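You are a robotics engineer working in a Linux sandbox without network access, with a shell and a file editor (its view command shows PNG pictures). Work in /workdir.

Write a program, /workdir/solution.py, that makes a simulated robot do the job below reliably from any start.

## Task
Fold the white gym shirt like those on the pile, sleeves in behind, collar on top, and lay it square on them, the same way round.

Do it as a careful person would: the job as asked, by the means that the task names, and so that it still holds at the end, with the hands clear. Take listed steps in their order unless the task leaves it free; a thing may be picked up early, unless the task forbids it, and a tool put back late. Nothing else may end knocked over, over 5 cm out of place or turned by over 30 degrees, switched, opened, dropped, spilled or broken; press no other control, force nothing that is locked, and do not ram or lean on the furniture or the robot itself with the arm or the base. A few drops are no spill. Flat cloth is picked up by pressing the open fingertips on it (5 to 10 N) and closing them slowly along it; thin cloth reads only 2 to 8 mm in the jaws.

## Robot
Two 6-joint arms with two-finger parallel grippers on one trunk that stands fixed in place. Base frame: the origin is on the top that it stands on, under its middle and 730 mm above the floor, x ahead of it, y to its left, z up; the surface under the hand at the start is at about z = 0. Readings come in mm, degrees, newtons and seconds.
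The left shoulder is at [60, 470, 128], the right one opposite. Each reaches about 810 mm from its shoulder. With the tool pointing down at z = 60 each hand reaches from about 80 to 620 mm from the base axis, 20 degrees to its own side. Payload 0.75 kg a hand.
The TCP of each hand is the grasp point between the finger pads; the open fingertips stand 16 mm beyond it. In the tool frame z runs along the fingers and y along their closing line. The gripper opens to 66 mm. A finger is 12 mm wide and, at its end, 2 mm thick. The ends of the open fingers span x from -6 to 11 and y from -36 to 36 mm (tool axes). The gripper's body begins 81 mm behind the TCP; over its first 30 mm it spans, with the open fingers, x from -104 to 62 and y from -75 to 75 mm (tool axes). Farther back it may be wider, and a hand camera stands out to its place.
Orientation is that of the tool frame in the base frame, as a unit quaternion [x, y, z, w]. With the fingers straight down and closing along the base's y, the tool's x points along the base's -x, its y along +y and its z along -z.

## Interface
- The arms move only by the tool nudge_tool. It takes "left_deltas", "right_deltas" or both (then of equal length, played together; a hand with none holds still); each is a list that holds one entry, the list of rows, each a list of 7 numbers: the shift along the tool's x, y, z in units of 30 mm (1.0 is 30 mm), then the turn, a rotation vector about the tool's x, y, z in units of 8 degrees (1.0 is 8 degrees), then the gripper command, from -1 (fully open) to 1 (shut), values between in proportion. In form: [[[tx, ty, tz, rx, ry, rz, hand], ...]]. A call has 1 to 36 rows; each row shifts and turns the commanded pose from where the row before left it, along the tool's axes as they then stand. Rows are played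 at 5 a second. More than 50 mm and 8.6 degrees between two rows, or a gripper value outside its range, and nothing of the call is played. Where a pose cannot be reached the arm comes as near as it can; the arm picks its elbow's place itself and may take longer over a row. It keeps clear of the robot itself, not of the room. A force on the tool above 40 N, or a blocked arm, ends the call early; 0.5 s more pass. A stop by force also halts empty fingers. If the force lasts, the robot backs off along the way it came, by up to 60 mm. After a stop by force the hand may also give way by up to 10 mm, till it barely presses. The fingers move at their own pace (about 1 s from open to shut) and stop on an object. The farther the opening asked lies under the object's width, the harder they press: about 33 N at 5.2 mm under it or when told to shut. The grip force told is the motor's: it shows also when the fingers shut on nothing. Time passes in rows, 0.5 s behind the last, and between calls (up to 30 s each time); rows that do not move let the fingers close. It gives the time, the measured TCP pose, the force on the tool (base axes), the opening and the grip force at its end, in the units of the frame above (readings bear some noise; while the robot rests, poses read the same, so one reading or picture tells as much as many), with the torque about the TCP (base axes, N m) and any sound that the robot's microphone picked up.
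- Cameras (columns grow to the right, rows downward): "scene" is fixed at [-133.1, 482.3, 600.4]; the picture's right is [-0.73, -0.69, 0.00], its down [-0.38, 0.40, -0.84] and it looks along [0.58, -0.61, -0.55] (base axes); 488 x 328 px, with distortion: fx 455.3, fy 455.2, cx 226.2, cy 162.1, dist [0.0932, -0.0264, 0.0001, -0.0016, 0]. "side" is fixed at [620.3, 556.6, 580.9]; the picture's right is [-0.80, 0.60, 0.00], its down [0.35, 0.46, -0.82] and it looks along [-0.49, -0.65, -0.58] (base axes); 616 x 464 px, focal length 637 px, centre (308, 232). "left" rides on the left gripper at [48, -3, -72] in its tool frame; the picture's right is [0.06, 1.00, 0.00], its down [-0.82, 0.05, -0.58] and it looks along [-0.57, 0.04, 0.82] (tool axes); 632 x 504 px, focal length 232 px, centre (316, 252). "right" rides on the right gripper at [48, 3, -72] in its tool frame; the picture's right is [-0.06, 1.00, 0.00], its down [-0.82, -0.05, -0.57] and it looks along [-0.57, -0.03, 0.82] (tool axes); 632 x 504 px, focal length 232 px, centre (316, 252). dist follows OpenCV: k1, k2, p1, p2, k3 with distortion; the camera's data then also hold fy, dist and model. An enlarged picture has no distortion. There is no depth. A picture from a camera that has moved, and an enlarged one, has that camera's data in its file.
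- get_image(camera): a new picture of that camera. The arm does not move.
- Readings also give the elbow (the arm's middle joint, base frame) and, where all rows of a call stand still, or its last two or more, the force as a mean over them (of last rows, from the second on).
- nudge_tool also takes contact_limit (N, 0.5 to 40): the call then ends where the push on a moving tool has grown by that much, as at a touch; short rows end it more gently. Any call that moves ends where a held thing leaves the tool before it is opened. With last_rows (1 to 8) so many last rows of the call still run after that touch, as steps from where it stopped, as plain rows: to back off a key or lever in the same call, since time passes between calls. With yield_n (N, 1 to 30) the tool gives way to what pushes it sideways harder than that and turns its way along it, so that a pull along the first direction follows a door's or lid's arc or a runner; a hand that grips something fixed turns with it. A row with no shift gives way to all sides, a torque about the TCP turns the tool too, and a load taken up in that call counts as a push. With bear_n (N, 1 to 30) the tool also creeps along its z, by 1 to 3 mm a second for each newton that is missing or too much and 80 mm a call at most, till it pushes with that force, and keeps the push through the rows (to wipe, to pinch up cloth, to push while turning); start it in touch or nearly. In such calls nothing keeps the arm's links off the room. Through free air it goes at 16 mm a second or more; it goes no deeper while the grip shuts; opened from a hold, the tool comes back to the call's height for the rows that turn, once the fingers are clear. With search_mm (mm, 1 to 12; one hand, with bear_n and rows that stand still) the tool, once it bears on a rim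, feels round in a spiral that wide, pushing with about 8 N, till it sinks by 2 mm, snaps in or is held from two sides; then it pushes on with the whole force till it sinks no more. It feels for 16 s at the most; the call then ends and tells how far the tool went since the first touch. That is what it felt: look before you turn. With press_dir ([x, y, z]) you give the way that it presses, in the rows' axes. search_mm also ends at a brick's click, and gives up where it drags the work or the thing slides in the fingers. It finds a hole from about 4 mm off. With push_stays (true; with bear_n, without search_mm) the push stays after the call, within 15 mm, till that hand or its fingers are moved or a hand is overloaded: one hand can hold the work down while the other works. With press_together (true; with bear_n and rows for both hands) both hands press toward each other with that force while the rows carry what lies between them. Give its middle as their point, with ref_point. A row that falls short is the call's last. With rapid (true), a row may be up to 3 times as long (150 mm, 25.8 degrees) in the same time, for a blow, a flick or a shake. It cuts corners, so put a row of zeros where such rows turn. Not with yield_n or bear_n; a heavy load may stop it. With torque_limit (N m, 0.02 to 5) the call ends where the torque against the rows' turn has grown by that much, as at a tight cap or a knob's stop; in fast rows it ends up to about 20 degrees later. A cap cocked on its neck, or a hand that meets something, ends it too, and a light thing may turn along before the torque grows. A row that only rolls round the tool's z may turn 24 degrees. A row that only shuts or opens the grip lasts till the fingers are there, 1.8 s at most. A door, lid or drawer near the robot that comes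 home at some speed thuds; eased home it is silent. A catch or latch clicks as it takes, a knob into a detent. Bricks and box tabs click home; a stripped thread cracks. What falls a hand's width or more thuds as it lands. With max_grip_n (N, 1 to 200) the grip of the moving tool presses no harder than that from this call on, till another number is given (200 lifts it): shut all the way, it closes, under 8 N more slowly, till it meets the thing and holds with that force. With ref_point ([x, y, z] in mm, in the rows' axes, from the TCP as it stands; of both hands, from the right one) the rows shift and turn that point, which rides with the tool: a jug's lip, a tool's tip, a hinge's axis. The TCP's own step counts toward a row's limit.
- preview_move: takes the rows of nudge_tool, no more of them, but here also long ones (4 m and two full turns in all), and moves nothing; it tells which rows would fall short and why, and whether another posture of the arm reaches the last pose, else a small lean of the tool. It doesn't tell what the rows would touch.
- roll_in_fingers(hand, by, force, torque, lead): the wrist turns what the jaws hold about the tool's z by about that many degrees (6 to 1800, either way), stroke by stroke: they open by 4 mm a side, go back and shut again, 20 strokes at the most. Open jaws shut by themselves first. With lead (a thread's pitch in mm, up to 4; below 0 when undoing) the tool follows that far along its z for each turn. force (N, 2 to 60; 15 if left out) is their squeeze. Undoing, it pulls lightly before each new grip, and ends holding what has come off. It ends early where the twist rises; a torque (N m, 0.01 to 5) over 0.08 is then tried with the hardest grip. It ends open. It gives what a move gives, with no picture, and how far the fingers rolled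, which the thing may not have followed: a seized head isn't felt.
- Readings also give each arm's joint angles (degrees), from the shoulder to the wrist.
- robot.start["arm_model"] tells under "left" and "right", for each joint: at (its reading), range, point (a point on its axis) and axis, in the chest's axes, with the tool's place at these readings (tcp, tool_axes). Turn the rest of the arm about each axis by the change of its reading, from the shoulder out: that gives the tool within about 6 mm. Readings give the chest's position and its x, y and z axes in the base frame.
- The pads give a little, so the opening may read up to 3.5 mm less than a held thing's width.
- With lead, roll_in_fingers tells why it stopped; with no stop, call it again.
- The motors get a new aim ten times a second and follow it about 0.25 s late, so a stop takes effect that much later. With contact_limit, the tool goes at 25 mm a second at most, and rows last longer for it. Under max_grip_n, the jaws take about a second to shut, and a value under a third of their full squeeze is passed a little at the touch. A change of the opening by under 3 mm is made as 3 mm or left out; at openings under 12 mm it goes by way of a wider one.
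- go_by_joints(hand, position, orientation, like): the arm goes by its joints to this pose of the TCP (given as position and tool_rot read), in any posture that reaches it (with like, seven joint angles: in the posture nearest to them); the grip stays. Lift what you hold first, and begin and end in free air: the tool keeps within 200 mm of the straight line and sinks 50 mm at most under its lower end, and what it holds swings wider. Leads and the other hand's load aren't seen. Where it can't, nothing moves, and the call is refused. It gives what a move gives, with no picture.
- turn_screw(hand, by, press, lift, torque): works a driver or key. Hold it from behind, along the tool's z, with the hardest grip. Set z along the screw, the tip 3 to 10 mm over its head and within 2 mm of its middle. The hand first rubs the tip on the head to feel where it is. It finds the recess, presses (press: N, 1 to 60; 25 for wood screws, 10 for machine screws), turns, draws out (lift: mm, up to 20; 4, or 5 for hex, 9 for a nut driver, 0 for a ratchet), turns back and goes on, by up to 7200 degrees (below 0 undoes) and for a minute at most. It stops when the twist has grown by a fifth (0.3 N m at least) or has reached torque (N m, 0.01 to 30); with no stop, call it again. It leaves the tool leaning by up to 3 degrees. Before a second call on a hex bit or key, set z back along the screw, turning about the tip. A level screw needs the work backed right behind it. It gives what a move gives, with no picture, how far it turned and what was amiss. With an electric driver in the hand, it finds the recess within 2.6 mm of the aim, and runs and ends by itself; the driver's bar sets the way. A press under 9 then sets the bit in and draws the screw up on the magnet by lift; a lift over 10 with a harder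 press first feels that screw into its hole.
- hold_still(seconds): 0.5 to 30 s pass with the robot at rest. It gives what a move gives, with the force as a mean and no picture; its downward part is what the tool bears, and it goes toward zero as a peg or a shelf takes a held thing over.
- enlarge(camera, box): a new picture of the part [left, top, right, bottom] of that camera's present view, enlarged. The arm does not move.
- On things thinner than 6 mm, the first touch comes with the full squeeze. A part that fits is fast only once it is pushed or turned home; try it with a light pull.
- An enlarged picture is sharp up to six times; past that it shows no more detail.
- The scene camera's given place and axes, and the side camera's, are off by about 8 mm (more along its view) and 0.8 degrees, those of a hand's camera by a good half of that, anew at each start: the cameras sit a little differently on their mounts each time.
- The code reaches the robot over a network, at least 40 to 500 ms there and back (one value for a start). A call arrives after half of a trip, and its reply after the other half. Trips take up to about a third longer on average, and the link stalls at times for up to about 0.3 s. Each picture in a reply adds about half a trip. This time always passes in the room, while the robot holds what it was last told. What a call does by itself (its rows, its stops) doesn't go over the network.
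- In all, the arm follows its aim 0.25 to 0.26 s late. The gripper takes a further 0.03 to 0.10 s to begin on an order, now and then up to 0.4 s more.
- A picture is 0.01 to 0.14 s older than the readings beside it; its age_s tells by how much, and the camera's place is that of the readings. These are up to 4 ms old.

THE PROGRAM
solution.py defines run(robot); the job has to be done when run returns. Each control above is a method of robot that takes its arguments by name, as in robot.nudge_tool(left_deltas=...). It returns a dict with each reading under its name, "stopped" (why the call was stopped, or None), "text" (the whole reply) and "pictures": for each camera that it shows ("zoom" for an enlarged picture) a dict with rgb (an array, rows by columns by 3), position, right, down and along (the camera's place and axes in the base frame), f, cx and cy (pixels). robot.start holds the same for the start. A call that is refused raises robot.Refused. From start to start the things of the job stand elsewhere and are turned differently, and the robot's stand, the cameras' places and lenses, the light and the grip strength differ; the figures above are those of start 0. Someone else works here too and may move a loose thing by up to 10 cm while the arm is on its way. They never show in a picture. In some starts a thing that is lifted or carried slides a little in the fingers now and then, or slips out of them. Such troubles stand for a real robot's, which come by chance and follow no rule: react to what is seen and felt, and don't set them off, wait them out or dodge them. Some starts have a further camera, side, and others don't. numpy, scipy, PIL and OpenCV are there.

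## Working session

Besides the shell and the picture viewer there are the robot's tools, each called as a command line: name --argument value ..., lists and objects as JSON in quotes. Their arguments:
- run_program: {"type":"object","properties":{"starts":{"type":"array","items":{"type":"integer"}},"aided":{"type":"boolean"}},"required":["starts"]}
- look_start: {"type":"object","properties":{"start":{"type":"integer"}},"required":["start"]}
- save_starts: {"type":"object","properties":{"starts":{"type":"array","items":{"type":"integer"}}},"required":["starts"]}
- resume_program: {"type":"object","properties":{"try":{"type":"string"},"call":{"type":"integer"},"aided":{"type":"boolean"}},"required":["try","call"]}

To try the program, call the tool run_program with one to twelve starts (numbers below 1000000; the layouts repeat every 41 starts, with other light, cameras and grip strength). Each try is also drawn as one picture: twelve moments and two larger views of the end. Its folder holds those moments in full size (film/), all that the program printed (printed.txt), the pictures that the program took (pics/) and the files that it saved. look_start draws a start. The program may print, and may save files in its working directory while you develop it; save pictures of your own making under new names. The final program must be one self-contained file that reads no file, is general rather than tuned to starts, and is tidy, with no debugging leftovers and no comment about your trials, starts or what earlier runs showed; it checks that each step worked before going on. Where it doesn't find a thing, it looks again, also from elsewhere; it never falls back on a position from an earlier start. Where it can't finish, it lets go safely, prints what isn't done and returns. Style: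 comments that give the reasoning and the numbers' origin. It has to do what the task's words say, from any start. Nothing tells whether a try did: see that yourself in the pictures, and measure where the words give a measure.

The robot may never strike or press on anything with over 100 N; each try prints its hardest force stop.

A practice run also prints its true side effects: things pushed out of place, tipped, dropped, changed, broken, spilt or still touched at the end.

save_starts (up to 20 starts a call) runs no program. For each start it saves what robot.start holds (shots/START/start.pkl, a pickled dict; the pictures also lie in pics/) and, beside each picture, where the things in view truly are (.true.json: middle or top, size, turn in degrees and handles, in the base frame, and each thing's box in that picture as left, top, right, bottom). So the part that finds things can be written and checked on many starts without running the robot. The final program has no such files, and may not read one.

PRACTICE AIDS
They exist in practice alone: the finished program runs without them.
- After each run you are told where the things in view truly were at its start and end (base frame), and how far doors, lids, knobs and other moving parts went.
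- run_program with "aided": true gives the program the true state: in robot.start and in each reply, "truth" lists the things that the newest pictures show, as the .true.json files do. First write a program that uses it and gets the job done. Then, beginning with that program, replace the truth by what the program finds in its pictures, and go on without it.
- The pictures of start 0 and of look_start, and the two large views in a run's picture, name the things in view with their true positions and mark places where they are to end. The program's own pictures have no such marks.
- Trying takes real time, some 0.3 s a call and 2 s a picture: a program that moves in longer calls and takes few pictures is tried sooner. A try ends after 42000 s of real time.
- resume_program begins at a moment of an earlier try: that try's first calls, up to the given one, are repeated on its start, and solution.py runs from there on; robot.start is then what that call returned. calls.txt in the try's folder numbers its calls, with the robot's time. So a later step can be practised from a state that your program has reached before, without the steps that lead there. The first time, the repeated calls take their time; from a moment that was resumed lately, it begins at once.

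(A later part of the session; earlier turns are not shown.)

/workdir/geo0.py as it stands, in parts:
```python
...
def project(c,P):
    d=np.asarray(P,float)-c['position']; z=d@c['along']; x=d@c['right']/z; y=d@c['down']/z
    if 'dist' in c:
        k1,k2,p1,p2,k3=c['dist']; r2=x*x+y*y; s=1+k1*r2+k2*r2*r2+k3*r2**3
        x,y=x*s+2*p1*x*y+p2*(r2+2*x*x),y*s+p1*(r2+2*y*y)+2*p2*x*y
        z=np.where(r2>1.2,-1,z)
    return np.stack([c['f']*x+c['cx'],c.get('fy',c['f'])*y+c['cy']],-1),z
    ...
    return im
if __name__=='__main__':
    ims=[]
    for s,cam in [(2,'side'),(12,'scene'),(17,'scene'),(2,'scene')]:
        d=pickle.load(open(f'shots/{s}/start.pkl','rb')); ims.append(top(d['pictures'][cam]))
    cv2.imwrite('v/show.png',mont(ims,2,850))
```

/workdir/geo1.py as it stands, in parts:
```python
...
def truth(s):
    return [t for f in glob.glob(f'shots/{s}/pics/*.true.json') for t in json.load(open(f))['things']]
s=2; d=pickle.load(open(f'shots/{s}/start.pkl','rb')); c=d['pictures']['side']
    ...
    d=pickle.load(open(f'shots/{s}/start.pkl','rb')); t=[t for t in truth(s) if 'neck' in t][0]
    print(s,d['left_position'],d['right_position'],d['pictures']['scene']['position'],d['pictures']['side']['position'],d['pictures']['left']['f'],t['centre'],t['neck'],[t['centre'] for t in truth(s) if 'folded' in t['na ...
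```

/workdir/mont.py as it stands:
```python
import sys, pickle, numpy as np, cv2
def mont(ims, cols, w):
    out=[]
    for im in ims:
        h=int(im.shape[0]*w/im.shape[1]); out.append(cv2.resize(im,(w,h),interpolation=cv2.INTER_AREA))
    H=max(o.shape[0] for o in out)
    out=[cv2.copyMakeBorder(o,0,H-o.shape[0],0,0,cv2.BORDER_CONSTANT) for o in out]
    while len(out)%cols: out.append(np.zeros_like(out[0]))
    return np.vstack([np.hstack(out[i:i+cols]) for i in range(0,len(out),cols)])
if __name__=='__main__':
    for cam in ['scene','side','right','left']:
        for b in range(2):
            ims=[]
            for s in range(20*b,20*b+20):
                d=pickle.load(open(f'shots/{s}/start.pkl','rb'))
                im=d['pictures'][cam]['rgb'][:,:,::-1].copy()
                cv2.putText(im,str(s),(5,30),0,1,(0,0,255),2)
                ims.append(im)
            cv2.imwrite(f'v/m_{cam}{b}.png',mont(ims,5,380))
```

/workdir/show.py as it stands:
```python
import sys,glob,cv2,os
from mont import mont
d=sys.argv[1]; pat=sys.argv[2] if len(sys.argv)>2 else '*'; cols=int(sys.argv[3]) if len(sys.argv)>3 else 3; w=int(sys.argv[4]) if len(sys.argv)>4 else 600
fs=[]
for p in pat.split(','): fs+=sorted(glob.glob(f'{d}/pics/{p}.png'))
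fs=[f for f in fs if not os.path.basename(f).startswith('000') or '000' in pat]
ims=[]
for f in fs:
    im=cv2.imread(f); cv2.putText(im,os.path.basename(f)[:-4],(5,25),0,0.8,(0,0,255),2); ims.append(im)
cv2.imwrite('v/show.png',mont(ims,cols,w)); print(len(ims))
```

run_program --starts '[41,82,123]' --aided true

```text
start 41: the program ran to its end; ended at 32 s after 27 calls; force stops 1, the hardest at 69 N; side effects: none; picture: runs/007_start41/film.png
truly, at the start (base frame, mm): white gym shirt middle [366.0, 122.0, 2.0], its own corners (two of the hem, then the upper outer ends) [[137.0, -47.0, 2.0], [133.0, 286.0, 2.0], [478.0, 376.0, 3.0], [484.0, -129.0, 3.0]], the middle of its top edge [569.0, 125.0, 2.0], 100% lying open; peg basket middle [362.0, 520.0, 35.0], turned -90.0 degrees; folded gym shirt middle [324.0, -340.0, 31.0], turned -93.0 degrees; folded gym shirt middle [334.0, -351.0, 10.0], turned -95.0 degrees
truly, at the end (base frame, mm): white gym shirt middle [366.0, 97.0, 5.0], its own corners (two of the hem, then the upper outer ends) [[141.0, -44.0, 2.0], [141.0, 211.0, 7.0], [425.0, 187.0, 15.0], [485.0, -121.0, 2.0]], the middle of its top edge [567.0, 132.0, 2.0], 78% lying open; folded gym shirt middle [324.0, -340.0, 31.0], turned -93.0 degrees; folded gym shirt middle [334.0, -351.0, 10.0], turned -95.0 degrees; peg basket middle [362.0, 520.0, 35.0], turned -90.0 degrees
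.0], [420.0, 182.0, 20.0], [485.0, -121.0, 2.0]], 'lies_open': 0.78, 'neck': [567.0, 133.0, 2.0]}
   [call sim 2.3 wall 53] ['left hand out of reach, approached as far as the arm can: row 5 (row 5: joint 2, 5 at its end (1 is at the shoulder); short by 17.0 mm and 0.0 degrees)']
rel l t=17.6 p=[405.6  88.1  48.8] err=[ -1.9  11.9 -50.3] rot=[ 0.2 -0.4  0.3] F=[-2.8, 5.1, 1.2] w=30.3 ff=0.2 
{'centre': [366.0, 97.0, 5.0], 'top_z': 29.0, 'own_corners': [[141.0, -44.0, 2.0], [141.0, 211.0, 7.0], [425.0, 186.0, 15.0], [485.0, -121.0, 2.0]], 'lies_open': 0.78, 'neck': [567.0, 132.0, 2.0]}
   [call sim 3.5 wall 48] ['stops so far: 1, the hardest at 69 N', 'stopped in row 11 (left hand): the force on the tool passed its limit at 69 N (the readings are from after the stop); the commanded pose is now the measured one']
hover l t=21.1 p=[154.3 282.8  14.7] err=[ 1.1  8.1 -8.3] rot=[-0.2 -1.   0.3] F=[-1.1, 1.2, 8.3] w=30.6 ff=1.1 STOP stopped in row 11 (left hand): the force on the tool passed its limit at 69 N (the readings are from after the stop); the commanded pose is now the measured one
   [call sim 1.5 wall 7] ['stops so far: 1, the hardest at 69 N']
press l t=22.6 p=[154.3 282.7  14.7] err=[ 1.1  8.  -8.3] rot=[-0.2 -1.   0.1] F=[-0.48, 0.94, 9.78] w=30.6 ff=2.3 
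   [call sim 1.8 wall 8] ['stops so far: 1, the hardest at 69 N']
shut l t=24.4 p=[154.1 284.5  14.8] err=[ 0.9  9.8 -8.2] rot=[ 0.  -0.8 -0.1] F=[-1.03, 2.85, 7.39] w=0.0 ff=19.9 
   [call sim 2.2 wall 9] ['stops so far: 1, the hardest at 69 N']
over l t=26.6 p=[153.4 144.   25.3] err=[-1.3  0.9 -0.2] rot=[-0.7 -0.8 -0.1] F=[-0.9, 6.3, 0.9] w=0.0 ff=19.9 
{'centre': [366.0, 97.0, 5.0], 'top_z': 29.0, 'own_corners': [[141.0, -44.0, 2.0], [141.0, 211.0, 7.0], [425.0, 187.0, 15.0], [485.0, -121.0, 2.0]], 'lies_open': 0.78, 'neck': [567.0, 132.0, 2.0]}
   [call sim 2.5 wall 21] ['stops so far: 1, the hardest at 69 N']
rel l t=29.1 p=[155.  111.7  87.6] err=[-0.1  0.7 -6.2] rot=[ 0.4 -0.9  0.2] F=[-0.2, 4.2, -1.2] w=29.9 ff=0.1 
{'centre': [366.0, 97.0, 5.0], 'top_z': 29.0, 'own_corners': [[141.0, -44.0, 2.0], [141.0, 211.0, 7.0], [425.0, 187.0, 15.0], [485.0, -121.0, 2.0]], 'lies_open': 0.78, 'neck': [567.0, 132.0, 2.0]}
   [call sim 2.2 wall 8] ['stops so far: 1, the hardest at 69 N']
{'centre': [366.0, 97.0, 5.0], 'top_z': 29.0, 'own_corners': [[141.0, -44.0, 2.0], [141.0, 211.0, 7.0], [425.0, 187.0, 15.0], [485.0, -121.0, 2.0]], 'lies_open': 0.78, 'neck': [567.0, 132.0, 2.0]}
wall 1798461952.798663

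start 82: the program ran to its end; ended at 25 s after 16 calls; force stops 0; side effects: none; picture: runs/007_start82/film.png
truly, at the start (base frame, mm): white gym shirt middle [366.0, 122.0, 2.0], its own corners (two of the hem, then the upper outer ends) [[137.0, -47.0, 2.0], [133.0, 286.0, 2.0], [478.0, 376.0, 3.0], [484.0, -129.0, 3.0]], the middle of its top edge [569.0, 125.0, 2.0], 100% lying open; folded gym shirt middle [324.0, -340.0, 31.0], turned -93.0 degrees; folded gym shirt middle [334.0, -351.0, 10.0], turned -95.0 degrees; peg basket middle [362.0, 520.0, 35.0], turned -90.0 degrees
truly, at the end (base frame, mm): white gym shirt middle [372.0, 85.0, 5.0], its own corners (two of the hem, then the upper outer ends) [[140.0, -37.0, 2.0], [202.0, 259.0, 4.0], [485.0, 93.0, 15.0], [486.0, -123.0, 2.0]], the middle of its top edge [569.0, 131.0, 2.0], 73% lying open; folded gym shirt middle [324.0, -340.0, 31.0], turned -93.0 degrees; folded gym shirt middle [334.0, -351.0, 10.0], turned -95.0 degrees; peg basket middle [362.0, 520.0, 35.0], turned -90.0 degrees
wall 1798461421.0360026
   [call sim 2.1 wall 8] []
   [call sim 4.0 wall 20] []
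hover l t=6.1 p=[468.5 349.8  27.2] err=[ 1.2 -3.4  5.1] rot=[-0.9 -0.2 -0.1] F=[1.5, 0.5, 2.9] w=30.4 ff=0.0 
   [call sim 1.9 wall 44] []
press l t=8.0 p=[470.  352.1  20.3] err=[ 2.7 -1.1 -1.8] rot=[-0.9 -0.8 -0.5] F=[0.23, -1.69, 7.94] w=30.1 ff=0.1 
   [call sim 2.0 wall 66] []
shut l t=10.0 p=[469.4 353.6  20.6] err=[ 2.1  0.4 -1.5] rot=[-0.6 -0.6 -0.1] F=[-0.59, -0.11, 7.15] w=2.9 ff=33.2 
   [call sim 4.1 wall 123] []
over l t=14.1 p=[470.4  84.9  29.5] err=[-0.1  3.4  1.4] rot=[ 0.1 -0.4  0.1] F=[1.6, -1.4, 2.0] w=2.7 ff=33.5 
{'centre': [372.0, 85.0, 6.0], 'top_z': 31.0, 'own_corners': [[140.0, -37.0, 2.0], [201.0, 259.0, 4.0], [476.0, 93.0, 8.0], [486.0, -123.0, 2.0]], 'lies_open': 0.73, 'neck': [569.0, 131.0, 2.0]}
   [call sim 3.7 wall 64] []
rel l t=17.8 p=[466.  102.7  77.3] err=[ -4.3   4.1 -27.8] rot=[ 1.2  1.8 -0.2] F=[-0.4, -0.2, -2.4] w=29.7 ff=0.1 
{'centre': [372.0, 85.0, 5.0], 'top_z': 28.0, 'own_corners': [[140.0, -37.0, 2.0], [202.0, 259.0, 4.0], [485.0, 93.0, 15.0], [486.0, -123.0, 2.0]], 'lies_open': 0.73, 'neck': [569.0, 131.0, 2.0]}
   [call sim 5.1 wall 17] []
{'centre': [372.0, 85.0, 5.0], 'top_z': 28.0, 'own_corners': [[140.0, -37.0, 2.0], [202.0, 259.0, 4.0], [485.0, 93.0, 15.0], [486.0, -123.0, 2.0]], 'lies_open': 0.73, 'neck': [569.0, 131.0, 2.0]}
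wall 1798461842.2266567

start 123: the program ran to its end; ended at 10 s after 10 calls; force stops 0; side effects: none; picture: runs/007_start123/film.png
truly, at the start (base frame, mm): white gym shirt middle [366.0, 122.0, 2.0], its own corners (two of the hem, then the upper outer ends) [[137.0, -47.0, 2.0], [133.0, 286.0, 2.0], [478.0, 376.0, 3.0], [484.0, -129.0, 3.0]], the middle of its top edge [569.0, 125.0, 2.0], 100% lying open; folded gym shirt middle [324.0, -340.0, 31.0], turned -93.0 degrees; folded gym shirt middle [334.0, -351.0, 10.0], turned -95.0 degrees; peg basket middle [362.0, 520.0, 35.0], turned -90.0 degrees
truly, at the end (base frame, mm): white gym shirt middle [369.0, 164.0, 2.0], its own corners (two of the hem, then the upper outer ends) [[311.0, -113.0, 2.0], [88.0, 134.0, 2.0], [287.0, 428.0, 2.0], [620.0, 51.0, 2.0]], the middle of its top edge [517.0, 297.0, 2.0], 100% lying open; peg basket middle [362.0, 520.0, 35.0], turned -90.0 degrees; folded gym shirt middle [324.0, -340.0, 31.0], turned -93.0 degrees; folded gym shirt middle [334.0, -351.0, 10.0], turned -95.0 degrees
wall 1798461422.3833244
   [call sim 2.9 wall 12] []
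hover l t=2.9 p=[465.8 233.5  29.1] err=[2.1 0.2 6.1] rot=[-0.1 -0.3  0.3] F=[1.1, -0.1, 1.9] w=40.3 ff=0.1 
hover r t=2.9 p=[208.   11.9  32.7] err=[1.7 1.6 9.7] rot=[ 0.8 -0.5 -0.2] F=[0.6, 1.9, 2.6] w=40.0 ff=0.1 
   [call sim 1.6 wall 23] []
press l t=4.5 p=[465.9 233.3  18.7] err=[ 2.2 -0.  -4.3] rot=[-0.1 -0.3  0.3] F=[0.97, -0.26, 2.15] w=40.3 ff=0.1 
press r t=4.5 p=[208.3  12.5  21.6] err=[ 2.   2.2 -1.4] rot=[ 0.8 -0.5 -0.2] F=[0.59, 1.53, 2.32] w=40.0 ff=0.1 
   [call sim 3.7 wall 122] []
slid l t=8.2 p=[370.8 312.1  17.4] err=[ 2.1 -1.1 -1.3] rot=[ 0.  -0.2 -0.4] F=[6.6, -2.9, 5.0] w=40.0 ff=0.1 
slid r t=8.2 p=[336.8 -22.3  17.3] err=[-5.9  2.8 -4.3] rot=[ 1.1 -0.5 -0. ] F=[-6.5, -7.0, 6.4] w=40.0 ff=0.2 
{'centre': [370.0, 164.0, 2.0], 'top_z': 7.0, 'own_corners': [[311.0, -111.0, 2.0], [88.0, 136.0, 2.0], [292.0, 427.0, 2.0], [618.0, 47.0, 2.0]], 'lies_open': 1.0, 'neck': [519.0, 295.0, 2.0]}
   [call sim 1.6 wall 31] []
up l t=9.8 p=[365.7 314.  106.4] err=[ -5.1   1.9 -11. ] rot=[ 0.8  1.3 -0.2] F=[0.5, -0.2, -3.5] w=40.3 ff=0.0 
up r t=9.8 p=[339.5 -25.6  87.5] err=[  2.7  -3.3 -29.8] rot=[-1.6  1.3 -0. ] F=[-0.3, -0.2, -2.7] w=40.0 ff=0.2 
{'centre': [369.0, 164.0, 2.0], 'top_z': 7.0, 'own_corners': [[311.0, -113.0, 2.0], [88.0, 134.0, 2.0], [287.0, 428.0, 2.0], [620.0, 51.0, 2.0]], 'lies_open': 1.0, 'neck': [517.0, 297.0, 2.0]}
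wall 1798461631.1165671
```

```bash
cd /workdir; for d in $(ls -d runs/* | tail -3); do echo == $d; cat $d/printed.txt | cut -c1-330; done
```

```text
== runs/007_start123
wall 1798461422.3833244
   [call sim 2.9 wall 12] []
hover l t=2.9 p=[465.8 233.5  29.1] err=[2.1 0.2 6.1] rot=[-0.1 -0.3  0.3] F=[1.1, -0.1, 1.9] w=40.3 ff=0.1 
hover r t=2.9 p=[208.   11.9  32.7] err=[1.7 1.6 9.7] rot=[ 0.8 -0.5 -0.2] F=[0.6, 1.9, 2.6] w=40.0 ff=0.1 
   [call sim 1.6 wall 23] []
press l t=4.5 p=[465.9 233.3  18.7] err=[ 2.2 -0.  -4.3] rot=[-0.1 -0.3  0.3] F=[0.97, -0.26, 2.15] w=40.3 ff=0.1 
press r t=4.5 p=[208.3  12.5  21.6] err=[ 2.   2.2 -1.4] rot=[ 0.8 -0.5 -0.2] F=[0.59, 1.53, 2.32] w=40.0 ff=0.1 
   [call sim 3.7 wall 122] []
slid l t=8.2 p=[370.8 312.1  17.4] err=[ 2.1 -1.1 -1.3] rot=[ 0.  -0.2 -0.4] F=[6.6, -2.9, 5.0] w=40.0 ff=0.1 
slid r t=8.2 p=[336.8 -22.3  17.3] err=[-5.9  2.8 -4.3] rot=[ 1.1 -0.5 -0. ] F=[-6.5, -7.0, 6.4] w=40.0 ff=0.2 
{'centre': [370.0, 164.0, 2.0], 'top_z': 7.0, 'own_corners': [[311.0, -111.0, 2.0], [88.0, 136.0, 2.0], [292.0, 427.0, 2.0], [618.0, 47.0, 2.0]], 'lies_open': 1.0, 'neck': [519.0, 295.0, 2.0]}
   [call sim 1.6 wall 31] []
up l t=9.8 p=[365.7 314.  106.4] err=[ -5.1   1.9 -11. ] rot=[ 0.8  1.3 -0.2] F=[0.5, -0.2, -3.5] w=40.3 ff=0.0 
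up r t=9.8 p=[339.5 -25.6  87.5] err=[  2.7  -3.3 -29.8] rot=[-1.6  1.3 -0. ] F=[-0.3, -0.2, -2.7] w=40.0 ff=0.2 
{'centre': [369.0, 164.0, 2.0], 'top_z': 7.0, 'own_corners': [[311.0, -113.0, 2.0], [88.0, 134.0, 2.0], [287.0, 428.0, 2.0], [620.0, 51.0, 2.0]], 'lies_open': 1.0, 'neck': [517.0, 297.0, 2.0]}
wall 1798461631.1165671
== runs/007_start41
wall 1798461420.7305472
   [call sim 1.8 wall 7] []
   [call sim 2.3 wall 10] []
hover l t=4.1 p=[407.1 322.4  29.1] err=[ 2.4 -0.2  6.1] rot=[-0.3 -0.7 -0.1] F=[1.4, -0.6, 2.9] w=30.3 ff=0.0 
   [call sim 1.6 wall 33] []
press l t=5.7 p=[407.7 322.2  18. ] err=[ 3.  -0.4 -5. ] rot=[-0.5 -1.   0. ] F=[0.51, 0.01, 4.35] w=30.3 ff=0.2 
   [call sim 6.6 wall 209] []
shut l t=12.3 p=[408.3 322.6  17.6] err=[ 3.6 -0.  -5.4] rot=[-0.3 -1.  -0.1] F=[-2.47, 1.84, 7.93] w=3.1 ff=11.7 
   [call sim 3.0 wall 87] []
over l t=15.3 p=[406.2 103.8  19.9] err=[-1.   1.1 -6.8] rot=[0.2 0.  0.1] F=[-6.7, 9.7, 0.0] w=3.1 ff=11.6 
{'centre': [365.0, 98.0, 5.0], 'top_z': 28.0, 'own_corners': [[141.0, -44.0, 2.0], [139.0, 211.0, 7.0], [420.0, 182.0, 20.0], [485.0, -121.0, 2.0]], 'lies_open': 0.78, 'neck': [567.0, 133.0, 2.0]}
   [call sim 2.3 wall 53] ['left hand out of reach, approached as far as the arm can: row 5 (row 5: joint 2, 5 at its end (1 is at the shoulder); short by 17.0 mm and 0.0 degrees)']
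rel l t=17.6 p=[405.6  88.1  48.8] err=[ -1.9  11.9 -50.3] rot=[ 0.2 -0.4  0.3] F=[-2.8, 5.1, 1.2] w=30.3 ff=0.2 
{'centre': [366.0, 97.0, 5.0], 'top_z': 29.0, 'own_corners': [[141.0, -44.0, 2.0], [141.0, 211.0, 7.0], [425.0, 186.0, 15.0], [485.0, -121.0, 2.0]], 'lies_open': 0.78, 'neck': [567.0, 132.0, 2.0]}
   [call sim 3.5 wall 48] ['stops so far: 1, the hardest at 69 N', 'stopped in row 11 (left hand): the force on the tool passed its limit at 69 N (the readings are from after the stop); the commanded pose is now the measured one']
hover l t=21.1 p=[154.3 282.8  14.7] err=[ 1.1  8.1 -8.3] rot=[-0.2 -1.   0.3] F=[-1.1, 1.2, 8.3] w=30.6 ff=1.1 STOP stopped in row 11 (left hand): the force on the tool passed its limit at 69 N (the readings are from after the stop); the commanded pose is now the measured one
   [call sim 1.5 wall 7] ['stops so far: 1, the hardest at 69 N']
press l t=22.6 p=[154.3 282.7  14.7] err=[ 1.1  8.  -8.3] rot=[-0.2 -1.   0.1] F=[-0.48, 0.94, 9.78] w=30.6 ff=2.3 
   [call sim 1.8 wall 8] ['stops so far: 1, the hardest at 69 N']
shut l t=24.4 p=[154.1 284.5  14.8] err=[ 0.9  9.8 -8.2] rot=[ 0.  -0.8 -0.1] F=[-1.03, 2.85, 7.39] w=0.0 ff=19.9 
   [call sim 2.2 wall 9] ['stops so far: 1, the hardest at 69 N']
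over l t=26.6 p=[153.4 144.   25.3] err=[-1.3  0.9 -0.2] rot=[-0.7 -0.8 -0.1] F=[-0.9, 6.3, 0.9] w=0.0 ff=19.9 
{'centre': [366.0, 97.0, 5.0], 'top_z': 29.0, 'own_corners': [[141.0, -44.0, 2.0], [141.0, 211.0, 7.0], [425.0, 187.0, 15.0], [485.0, -121.0, 2.0]], 'lies_open': 0.78, 'neck': [567.0, 132.0, 2.0]}
   [call sim 2.5 wall 21] ['stops so far: 1, the hardest at 69 N']
rel l t=29.1 p=[155.  111.7  87.6] err=[-0.1  0.7 -6.2] rot=[ 0.4 -0.9  0.2] F=[-0.2, 4.2, -1.2] w=29.9 ff=0.1 
{'centre': [366.0, 97.0, 5.0], 'top_z': 29.0, 'own_corners': [[141.0, -44.0, 2.0], [141.0, 211.0, 7.0], [425.0, 187.0, 15.0], [485.0, -121.0, 2.0]], 'lies_open': 0.78, 'neck': [567.0, 132.0, 2.0]}
   [call sim 2.2 wall 8] ['stops so far: 1, the hardest at 69 N']
{'centre': [366.0, 97.0, 5.0], 'top_z': 29.0, 'own_corners': [[141.0, -44.0, 2.0], [141.0, 211.0, 7.0], [425.0, 187.0, 15.0], [485.0, -121.0, 2.0]], 'lies_open': 0.78, 'neck': [567.0, 132.0, 2.0]}
wall 1798461952.798663
== runs/007_start82
wall 1798461421.0360026
   [call sim 2.1 wall 8] []
   [call sim 4.0 wall 20] []
hover l t=6.1 p=[468.5 349.8  27.2] err=[ 1.2 -3.4  5.1] rot=[-0.9 -0.2 -0.1] F=[1.5, 0.5, 2.9] w=30.4 ff=0.0 
   [call sim 1.9 wall 44] []
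press l t=8.0 p=[470.  352.1  20.3] err=[ 2.7 -1.1 -1.8] rot=[-0.9 -0.8 -0.5] F=[0.23, -1.69, 7.94] w=30.1 ff=0.1 
   [call sim 2.0 wall 66] []
shut l t=10.0 p=[469.4 353.6  20.6] err=[ 2.1  0.4 -1.5] rot=[-0.6 -0.6 -0.1] F=[-0.59, -0.11, 7.15] w=2.9 ff=33.2 
   [call sim 4.1 wall 123] []
over l t=14.1 p=[470.4  84.9  29.5] err=[-0.1  3.4  1.4] rot=[ 0.1 -0.4  0.1] F=[1.6, -1.4, 2.0] w=2.7 ff=33.5 
{'centre': [372.0, 85.0, 6.0], 'top_z': 31.0, 'own_corners': [[140.0, -37.0, 2.0], [201.0, 259.0, 4.0], [476.0, 93.0, 8.0], [486.0, -123.0, 2.0]], 'lies_open': 0.73, 'neck': [569.0, 131.0, 2.0]}
   [call sim 3.7 wall 64] []
rel l t=17.8 p=[466.  102.7  77.3] err=[ -4.3   4.1 -27.8] rot=[ 1.2  1.8 -0.2] F=[-0.4, -0.2, -2.4] w=29.7 ff=0.1 
{'centre': [372.0, 85.0, 5.0], 'top_z': 28.0, 'own_corners': [[140.0, -37.0, 2.0], [202.0, 259.0, 4.0], [485.0, 93.0, 15.0], [486.0, -123.0, 2.0]], 'lies_open': 0.73, 'neck': [569.0, 131.0, 2.0]}
   [call sim 5.1 wall 17] []
{'centre': [372.0, 85.0, 5.0], 'top_z': 28.0, 'own_corners': [[140.0, -37.0, 2.0], [202.0, 259.0, 4.0], [485.0, 93.0, 15.0], [486.0, -123.0, 2.0]], 'lies_open': 0.73, 'neck': [569.0, 131.0, 2.0]}
wall 1798461842.2266567
```

```bash
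cd /workdir; python3 show.py runs/007_start41 '*' 5 380; cp v/show.png v/a.png; python3 show.py runs/007_start82 '*' 5 380; python3 -c "
import cv2,numpy as np
a=cv2.imread('v/a.png');b=cv2.imread('v/show.png');cv2.imwrite('v/show.png',np.vstack([a[:a.shape[0]//2],b]))"
```

```text
15
9
```

View /workdir/v/show.png

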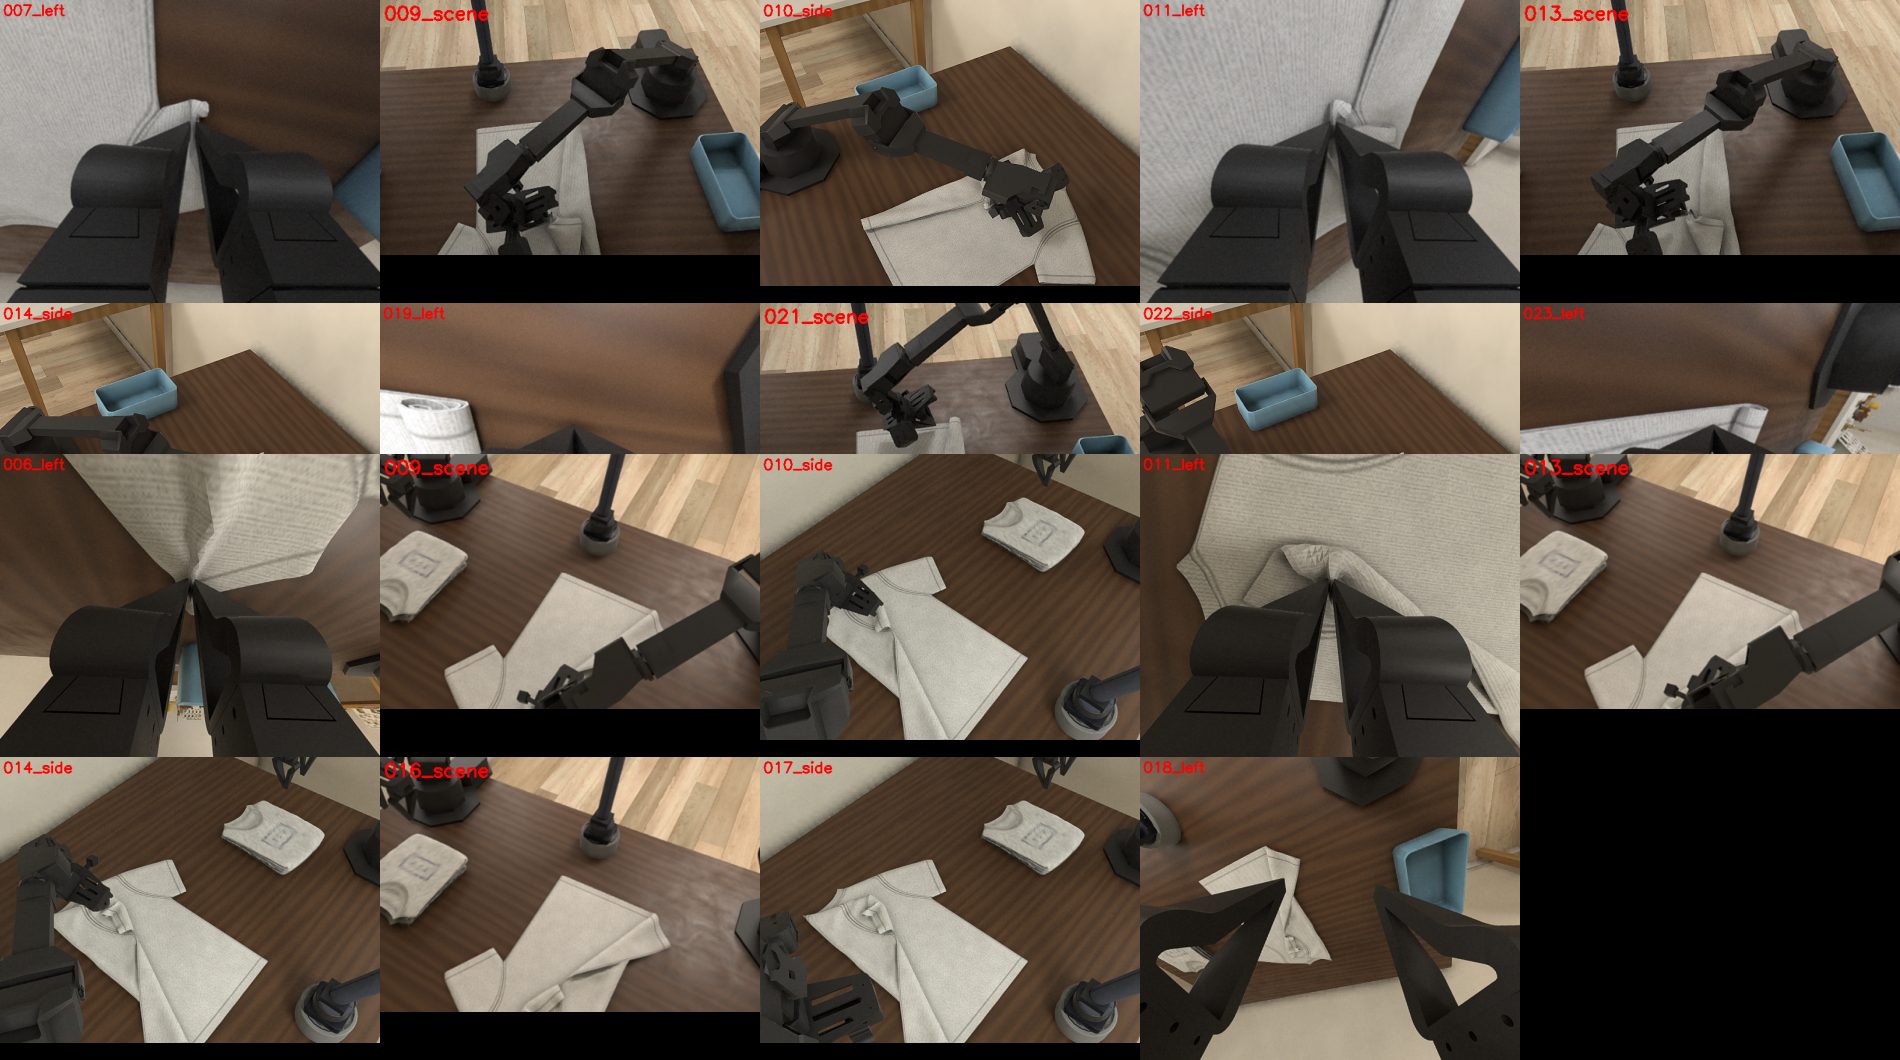

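```bash
cd /workdir; ls runs/007_start41/pics | grep png | tr '\n' ' '; python3 show.py runs/007_start41 '019*,025*,026*,028*,029*,03*' 3 600
```

```text
000_left.png 000_right.png 000_scene.png 000_side.png 007_left.png 009_scene.png 010_side.png 011_left.png 013_scene.png 014_side.png 019_left.png 021_scene.png 022_side.png 023_left.png 025_scene.png 026_side.png 028_scene.png 029_side.png 030_left.png 6
```

View /workdir/v/show.png

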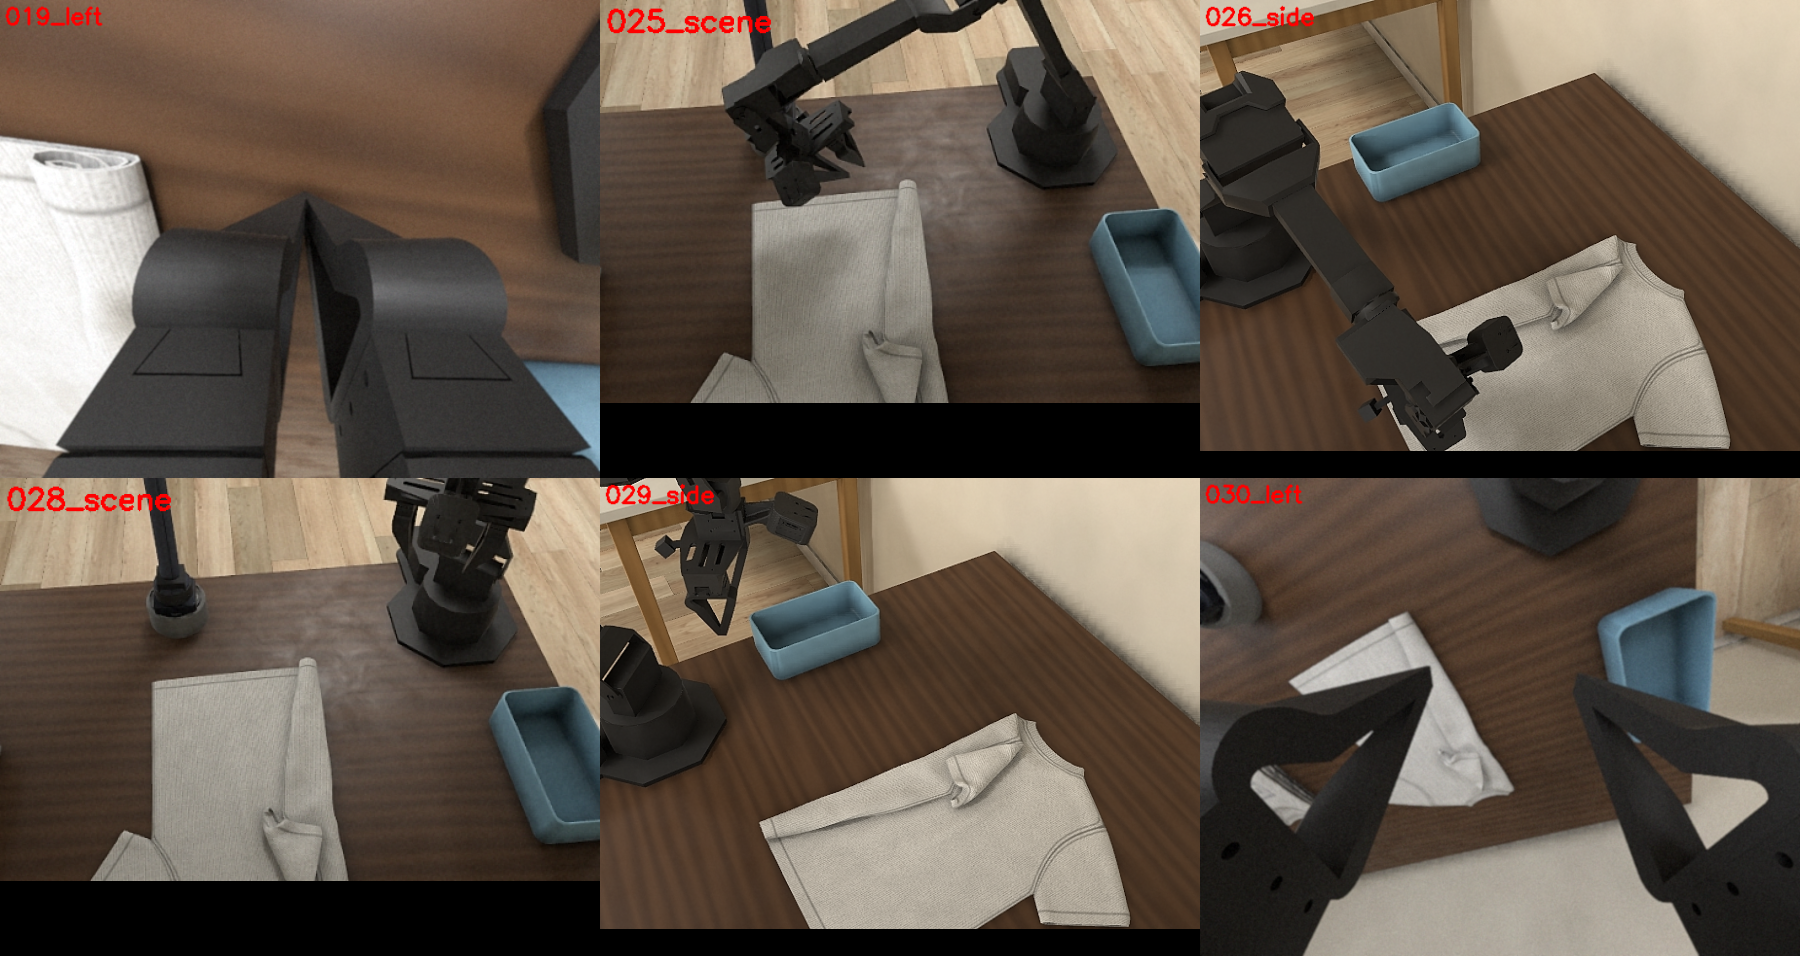

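```bash
cd /workdir; cat > geo2.py <<'E'
from geo0 import *
from scipy.optimize import least_squares
from scipy.spatial.transform import Rotation as Rot
from scipy import ndimage as ndi
HALF=[(0,0),(0,166.5),(270,166),(256,203),(346,252.5),(396,176),(416,138),(438,72),(457,52),(443,25),(440,0)]
POLY=np.array(HALF+[(u,-v) for u,v in HALF[-2:0:-1]],float)
def truth(dirn):
    return [t for f in glob.glob(f'{dirn}/*.true.json') for t in json.load(open(f))['things']]
def frame(t):
    oc=np.array(t['own_corners'])[:,:2]; o=(oc[0]+oc[1])/2; a=(oc[2]+oc[3])/2-o; a/=np.linalg.norm(a)
    return o,np.array([a,[-a[1],a[0]]])
def rays(c,uv):
    if 'dist' in c:
        K=np.array([[c['f'],0,c['cx']],[0,c.get('fy',c['f']),c['cy']],[0,0,1]]); xy=cv2.undistortPoints(uv[None].astype('f8'),K,np.array(c['dist']))[:,0]
    else: xy=(uv-[c['cx'],c['cy']])/c['f']
    return np.c_[xy,np.ones(len(xy))]
def sdist(P,poly):
    a=poly; b=np.roll(poly,-1,0); d=b-a
    t=np.clip(((P[:,None]-a)*d).sum(2)/(d*d).sum(1),0,1); r=P[:,None]-(a+t[...,None]*d); D=np.linalg.norm(r,axis=2); k=D.argmin(1); i=np.arange(len(P))
    return D[i,k]*np.sign(d[k,0]*r[i,k,1]-d[k,1]*r[i,k,0]),k
def edges(c,seed):
    im=cv2.GaussianBlur(c['rgb'].astype('f4'),(0,0),0.7); g=im.min(2)
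    white=np.median(im[seed],0); rel=im/white
    m=(rel.min(2)>0.6).astype('u1'); m=cv2.morphologyEx(m,cv2.MORPH_CLOSE,np.ones((3,3),'u1'))
    n,l=cv2.connectedComponents(m); ids=[i for i in range(1,n) if (seed&(l==i)).sum()>0.5*(l==i).sum()]
    m=np.isin(l,ids).astype('u1')
    r2=cv2.GaussianBlur(rel,(0,0),1.2)
    table=(r2[...,0]>1.22*r2[...,2])&(r2[...,2]<0.55)
    pts=[]
    sm=cv2.GaussianBlur(m.astype('f4'),(0,0),2); gy,gx=np.gradient(sm)
    for cs in cv2.findContours(m,cv2.RETR_EXTERNAL,cv2.CHAIN_APPROX_NONE)[0]:
        p=cs[:,0]; nrm=-np.c_[gx[p[:,1],p[:,0]],gy[p[:,1],p[:,0]]]; nrm/=np.linalg.norm(nrm,axis=1,keepdims=True)+1e-9
        q=np.round(p+5*nrm).astype(int); ok=(q>=0).all(1)&(q[:,0]<m.shape[1])&(q[:,1]<m.shape[0])&(p>1).all(1)&(p[:,0]<m.shape[1]-2)&(p[:,1]<m.shape[0]-2)
        ok[ok]=table[q[ok,1],q[ok,0]]
        pts.append((p+0.7*nrm)[ok]+0.5)
    return np.vstack(pts) if pts else np.zeros((0,2))
def pnp(c,t):
    o,A=frame(t); W=o+POLY@A
    h,w=c['rgb'].shape[:2]; uu,vv=np.meshgrid(np.arange(w),np.arange(h)); R0=np.c_[c['right'],c['down'],c['along']]
    d=rays(c,np.c_[uu.ravel(),vv.ravel()].astype(float))@R0.T; P=c['position'][:2]+d[:,:2]*((2-c['position'][2])/np.minimum(d[:,2:],-1e-3))
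    Q=(P-o)@A.T; mk=np.zeros((700,700),'u1'); cv2.fillPoly(mk,[(POLY+[100,350]).astype('i4')],1); Qi=np.clip(Q+[100,350],0,699).astype(int)
    seed=mk[Qi[:,1],Qi[:,0]].reshape(h,w)>0; seed&=c['rgb'].min(2)>95
    if seed.sum()<3000: return None
    uv=edges(c,seed); r=rays(c,uv)
    if len(uv)<150: return None
    def res(x,s=False):
        R=Rot.from_rotvec(x[3:],degrees=True).as_matrix()@R0; p=c['position']+x[:3]; d=r@R.T; k=(2-p[2])/d[:,2]
        e=sdist(p[:2]+d[:,:2]*k[:,None],W)[0]*c['f']/k/np.linalg.norm(r,axis=1)
        return e if s else np.r_[e,x[:3]/10,x[3:]/4]
    x=np.zeros(6)
    for fs in (10,1): S=least_squares(res,x,loss='soft_l1',f_scale=fs); x=S.x
    return x,np.median(abs(res(x,True))),np.sqrt(np.diag(np.linalg.inv(S.jac.T@S.jac))),len(uv)
if __name__=='__main__':
    np.set_printoptions(precision=1,suppress=True,linewidth=200)
    for cam in ('left','right'):
      for s in list(range(0,22)):
        d=pickle.load(open(f'shots/{s}/start.pkl','rb')); t=[t for t in truth(f'shots/{s}/pics') if 'neck' in t][0]
        r=pnp(d['pictures'][cam],t)
        if r and r[2][:3].max()<3: print(cam,s,d[cam+'_position'],r[0],'%.2f'%r[1],r[2],r[3])
E
python3 geo2.py
```

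```text
left 0 [365.6, 338.7, 266.0] [ 20.    8.6 -21.   -2.2   0.2   2. ] 0.48 [1.5 0.8 1.4 0.2 0.3 0.1] 408
left 2 [306.5, 333.9, 247.9] [ 11.9   4.2 -12.4   1.8  -1.1  -2.2] 0.36 [1.2 0.5 1.3 0.1 0.2 0.1] 460
left 3 [347.3, 233.6, 260.3] [ 26.2   3.5 -11.6  -2.    3.3   1. ] 0.57 [1.2 0.5 0.9 0.1 0.2 0.1] 569
left 4 [400.8, 346.1, 262.5] [  1.2  -4.4 -40.    0.2  -4.5  -2.3] 0.26 [1.6 0.4 2.5 0.1 0.4 0.1] 418
left 5 [388.3, 272.9, 207.5] [12.9  8.8 -7.6 -3.9  0.9  1.7] 0.40 [0.6 0.4 0.7 0.1 0.1 0. ] 601
left 6 [362.2, 210.1, 208.1] [ 14.2   4.7 -30.7  -0.   -2.6  -1.7] 0.28 [0.9 0.7 1.9 0.1 0.3 0.1] 484
left 7 [359.4, 312.6, 270.7] [  8.6  -4.  -34.8   2.7  -5.1  -1.7] 0.32 [2.  0.5 2.1 0.1 0.4 0.1] 377
left 8 [309.7, 282.1, 295.6] [20.4  1.9 -8.  -0.8  3.7  1.9] 0.44 [0.9 0.7 0.8 0.1 0.1 0.1] 673
left 9 [397.3, 368.3, 251.8] [  5.7  -2.8 -30.3  -4.7  -1.5   4.8] 0.29 [1.6 0.5 2.1 0.1 0.4 0.1] 446
left 10 [361.6, 338.1, 263.8] [ 21.6  10.8 -22.7   1.9  -0.8   0.1] 0.54 [1.  0.7 0.9 0.1 0.2 0.1] 592
left 11 [288.8, 205.8, 274.0] [-3.4  0.3 10.  -1.2  2.3 -0.9] 0.36 [0.5 1.  0.3 0.1 0.1 0.1] 822
left 12 [403.2, 435.9, 282.0] [ 23.7   6.3 -29.   -5.4   0.1   0.8] 0.76 [1.3 1.  1.2 0.2 0.2 0.1] 504
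left 13 [339.7, 243.4, 238.8] [16.9  9.9 -9.1 -5.3  3.7  1.2] 0.40 [0.7 0.6 0.8 0.1 0.1 0.1] 706
left 14 [309.0, 282.9, 337.0] [ 36.1  -8.  -10.4   0.6   1.2   2.1] 0.41 [1.2 0.9 0.8 0.1 0.1 0.1] 643
left 15 [332.6, 254.6, 280.0] [21.7 -4.4 -1.9 -0.5  2.9  2.3] 0.53 [0.9 0.9 0.5 0.1 0.1 0.1] 732
left 16 [332.3, 310.1, 231.7] [  4.7  -1.2 -18.4  -2.5  -1.3   1. ] 0.37 [1.5 0.6 1.9 0.1 0.3 0.1] 430
left 17 [335.5, 434.1, 314.1] [-17.1 -12.1 -24.7   0.7  -5.7   2.6] 0.37 [2.1 1.2 1.4 0.2 0.3 0.1] 465
left 19 [275.3, 223.7, 299.6] [15.  -4.  -0.9  3.4  0.  -1.3] 0.61 [1.1 1.4 0.6 0.2 0.1 0.1] 754
left 20 [351.7, 227.3, 254.1] [ 24.4  -2.4 -14.5  -2.    3.1  -1.8] 0.55 [0.7 0.6 0.6 0.1 0.1 0. ] 713
left 21 [337.8, 356.2, 315.9] [ 20.2  -4.5 -16.6   1.5  -1.    2.2] 0.41 [1.9 0.7 1.3 0.1 0.3 0.1] 453
right 0 [349.4, -55.4, 205.7] [ 10.4   1.1 -13.8   1.7  -0.9  -1.8] 0.50 [1.  0.4 1.2 0.1 0.2 0.1] 492
right 1 [345.9, -76.0, 205.9] [10.1 -2.4  0.5  2.2 -0.1  0.8] 0.35 [0.6 0.6 0.4 0.1 0.1 0.1] 765
right 3 [339.1, -100.6, 206.1] [ 19.7 -15.2  -0.5  -0.5   4.6  -2. ] 0.37 [0.6 0.7 0.6 0.1 0.1 0.1] 662
right 4 [347.2, -69.5, 205.6] [12.8 -9.5 -1.7  1.6  0.9 -3.2] 0.45 [0.6 0.4 0.7 0.1 0.1 0.1] 603
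right 5 [277.3, -83.7, 206.8] [ 4.8  0.  -4.3 -1.1 -0.2  3.9] 0.29 [0.5 0.3 0.6 0.1 0.1 0. ] 837
right 6 [349.3, -57.1, 205.8] [ 7.3 -9.7 -6.7  4.6  0.9 -1.9] 0.38 [0.5 0.6 0.5 0.1 0.1 0.1] 678
right 7 [346.2, -74.6, 205.8] [ 7.8  9.  -1.7  0.8 -1.7 -0.3] 0.52 [0.8 0.4 0.6 0.1 0.1 0.1] 575
right 8 [348.9, -60.5, 205.6] [ 13.7  -1.1 -26.9  -0.8  -3.5  -2.5] 0.36 [1.  0.5 1.5 0.1 0.3 0.1] 471
right 9 [289.9, 9.7, 204.8] [10.3 -1.8  8.7 -0.8  0.3  0.5] 0.33 [0.7 0.6 0.5 0.1 0.1 0.1] 620
right 11 [352.6, -33.5, 204.9] [  9.   -7.8 -12.7  -0.3  -2.4   1.1] 0.40 [0.5 0.5 0.6 0.1 0.1 0.1] 563
right 13 [289.9, -15.7, 206.0] [ 15.6   0.  -12.6  -1.9  -1.6   1.4] 0.37 [0.5 0.6 0.3 0.1 0.1 0. ] 787
right 14 [283.0, -62.0, 206.5] [ 17.8 -11.6 -11.7   0.   -0.7   3.5] 0.39 [0.6 0.5 0.7 0.1 0.1 0.1] 546
right 15 [353.4, -23.5, 205.0] [ 6.6 -2.8 -7.2  1.1  1.   3.3] 0.68 [1.3 0.4 0.7 0.1 0.3 0.1] 535
right 16 [283.4, -59.3, 206.6] [19.7  5.7 -8.  -1.3 -2.1 -3.1] 0.60 [0.6 0.6 0.6 0.1 0.1 0.1] 675
right 17 [289.7, 2.6, 205.1] [13.7  3.1 -4.2 -0.6  0.1 -0.5] 0.54 [0.8 0.6 0.5 0.1 0.1 0.1] 587
right 18 [343.8, -83.9, 206.8] [ 13.2 -14.3  -7.5  -0.7   1.5  -1.6] 0.52 [0.7 0.6 0.6 0.1 0.1 0.1] 617
right 19 [353.0, -27.9, 205.6] [15.  -3.8 -2.2  0.5 -0.3 -1.4] 0.74 [0.9 0.6 0.8 0.1 0.2 0.1] 617
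right 21 [289.7, -12.7, 205.4] [ 15.6 -12.5  -7.4   1.9   1.8  -2.8] 0.36 [0.6 0.5 0.7 0.1 0.1 0.1] 580
```

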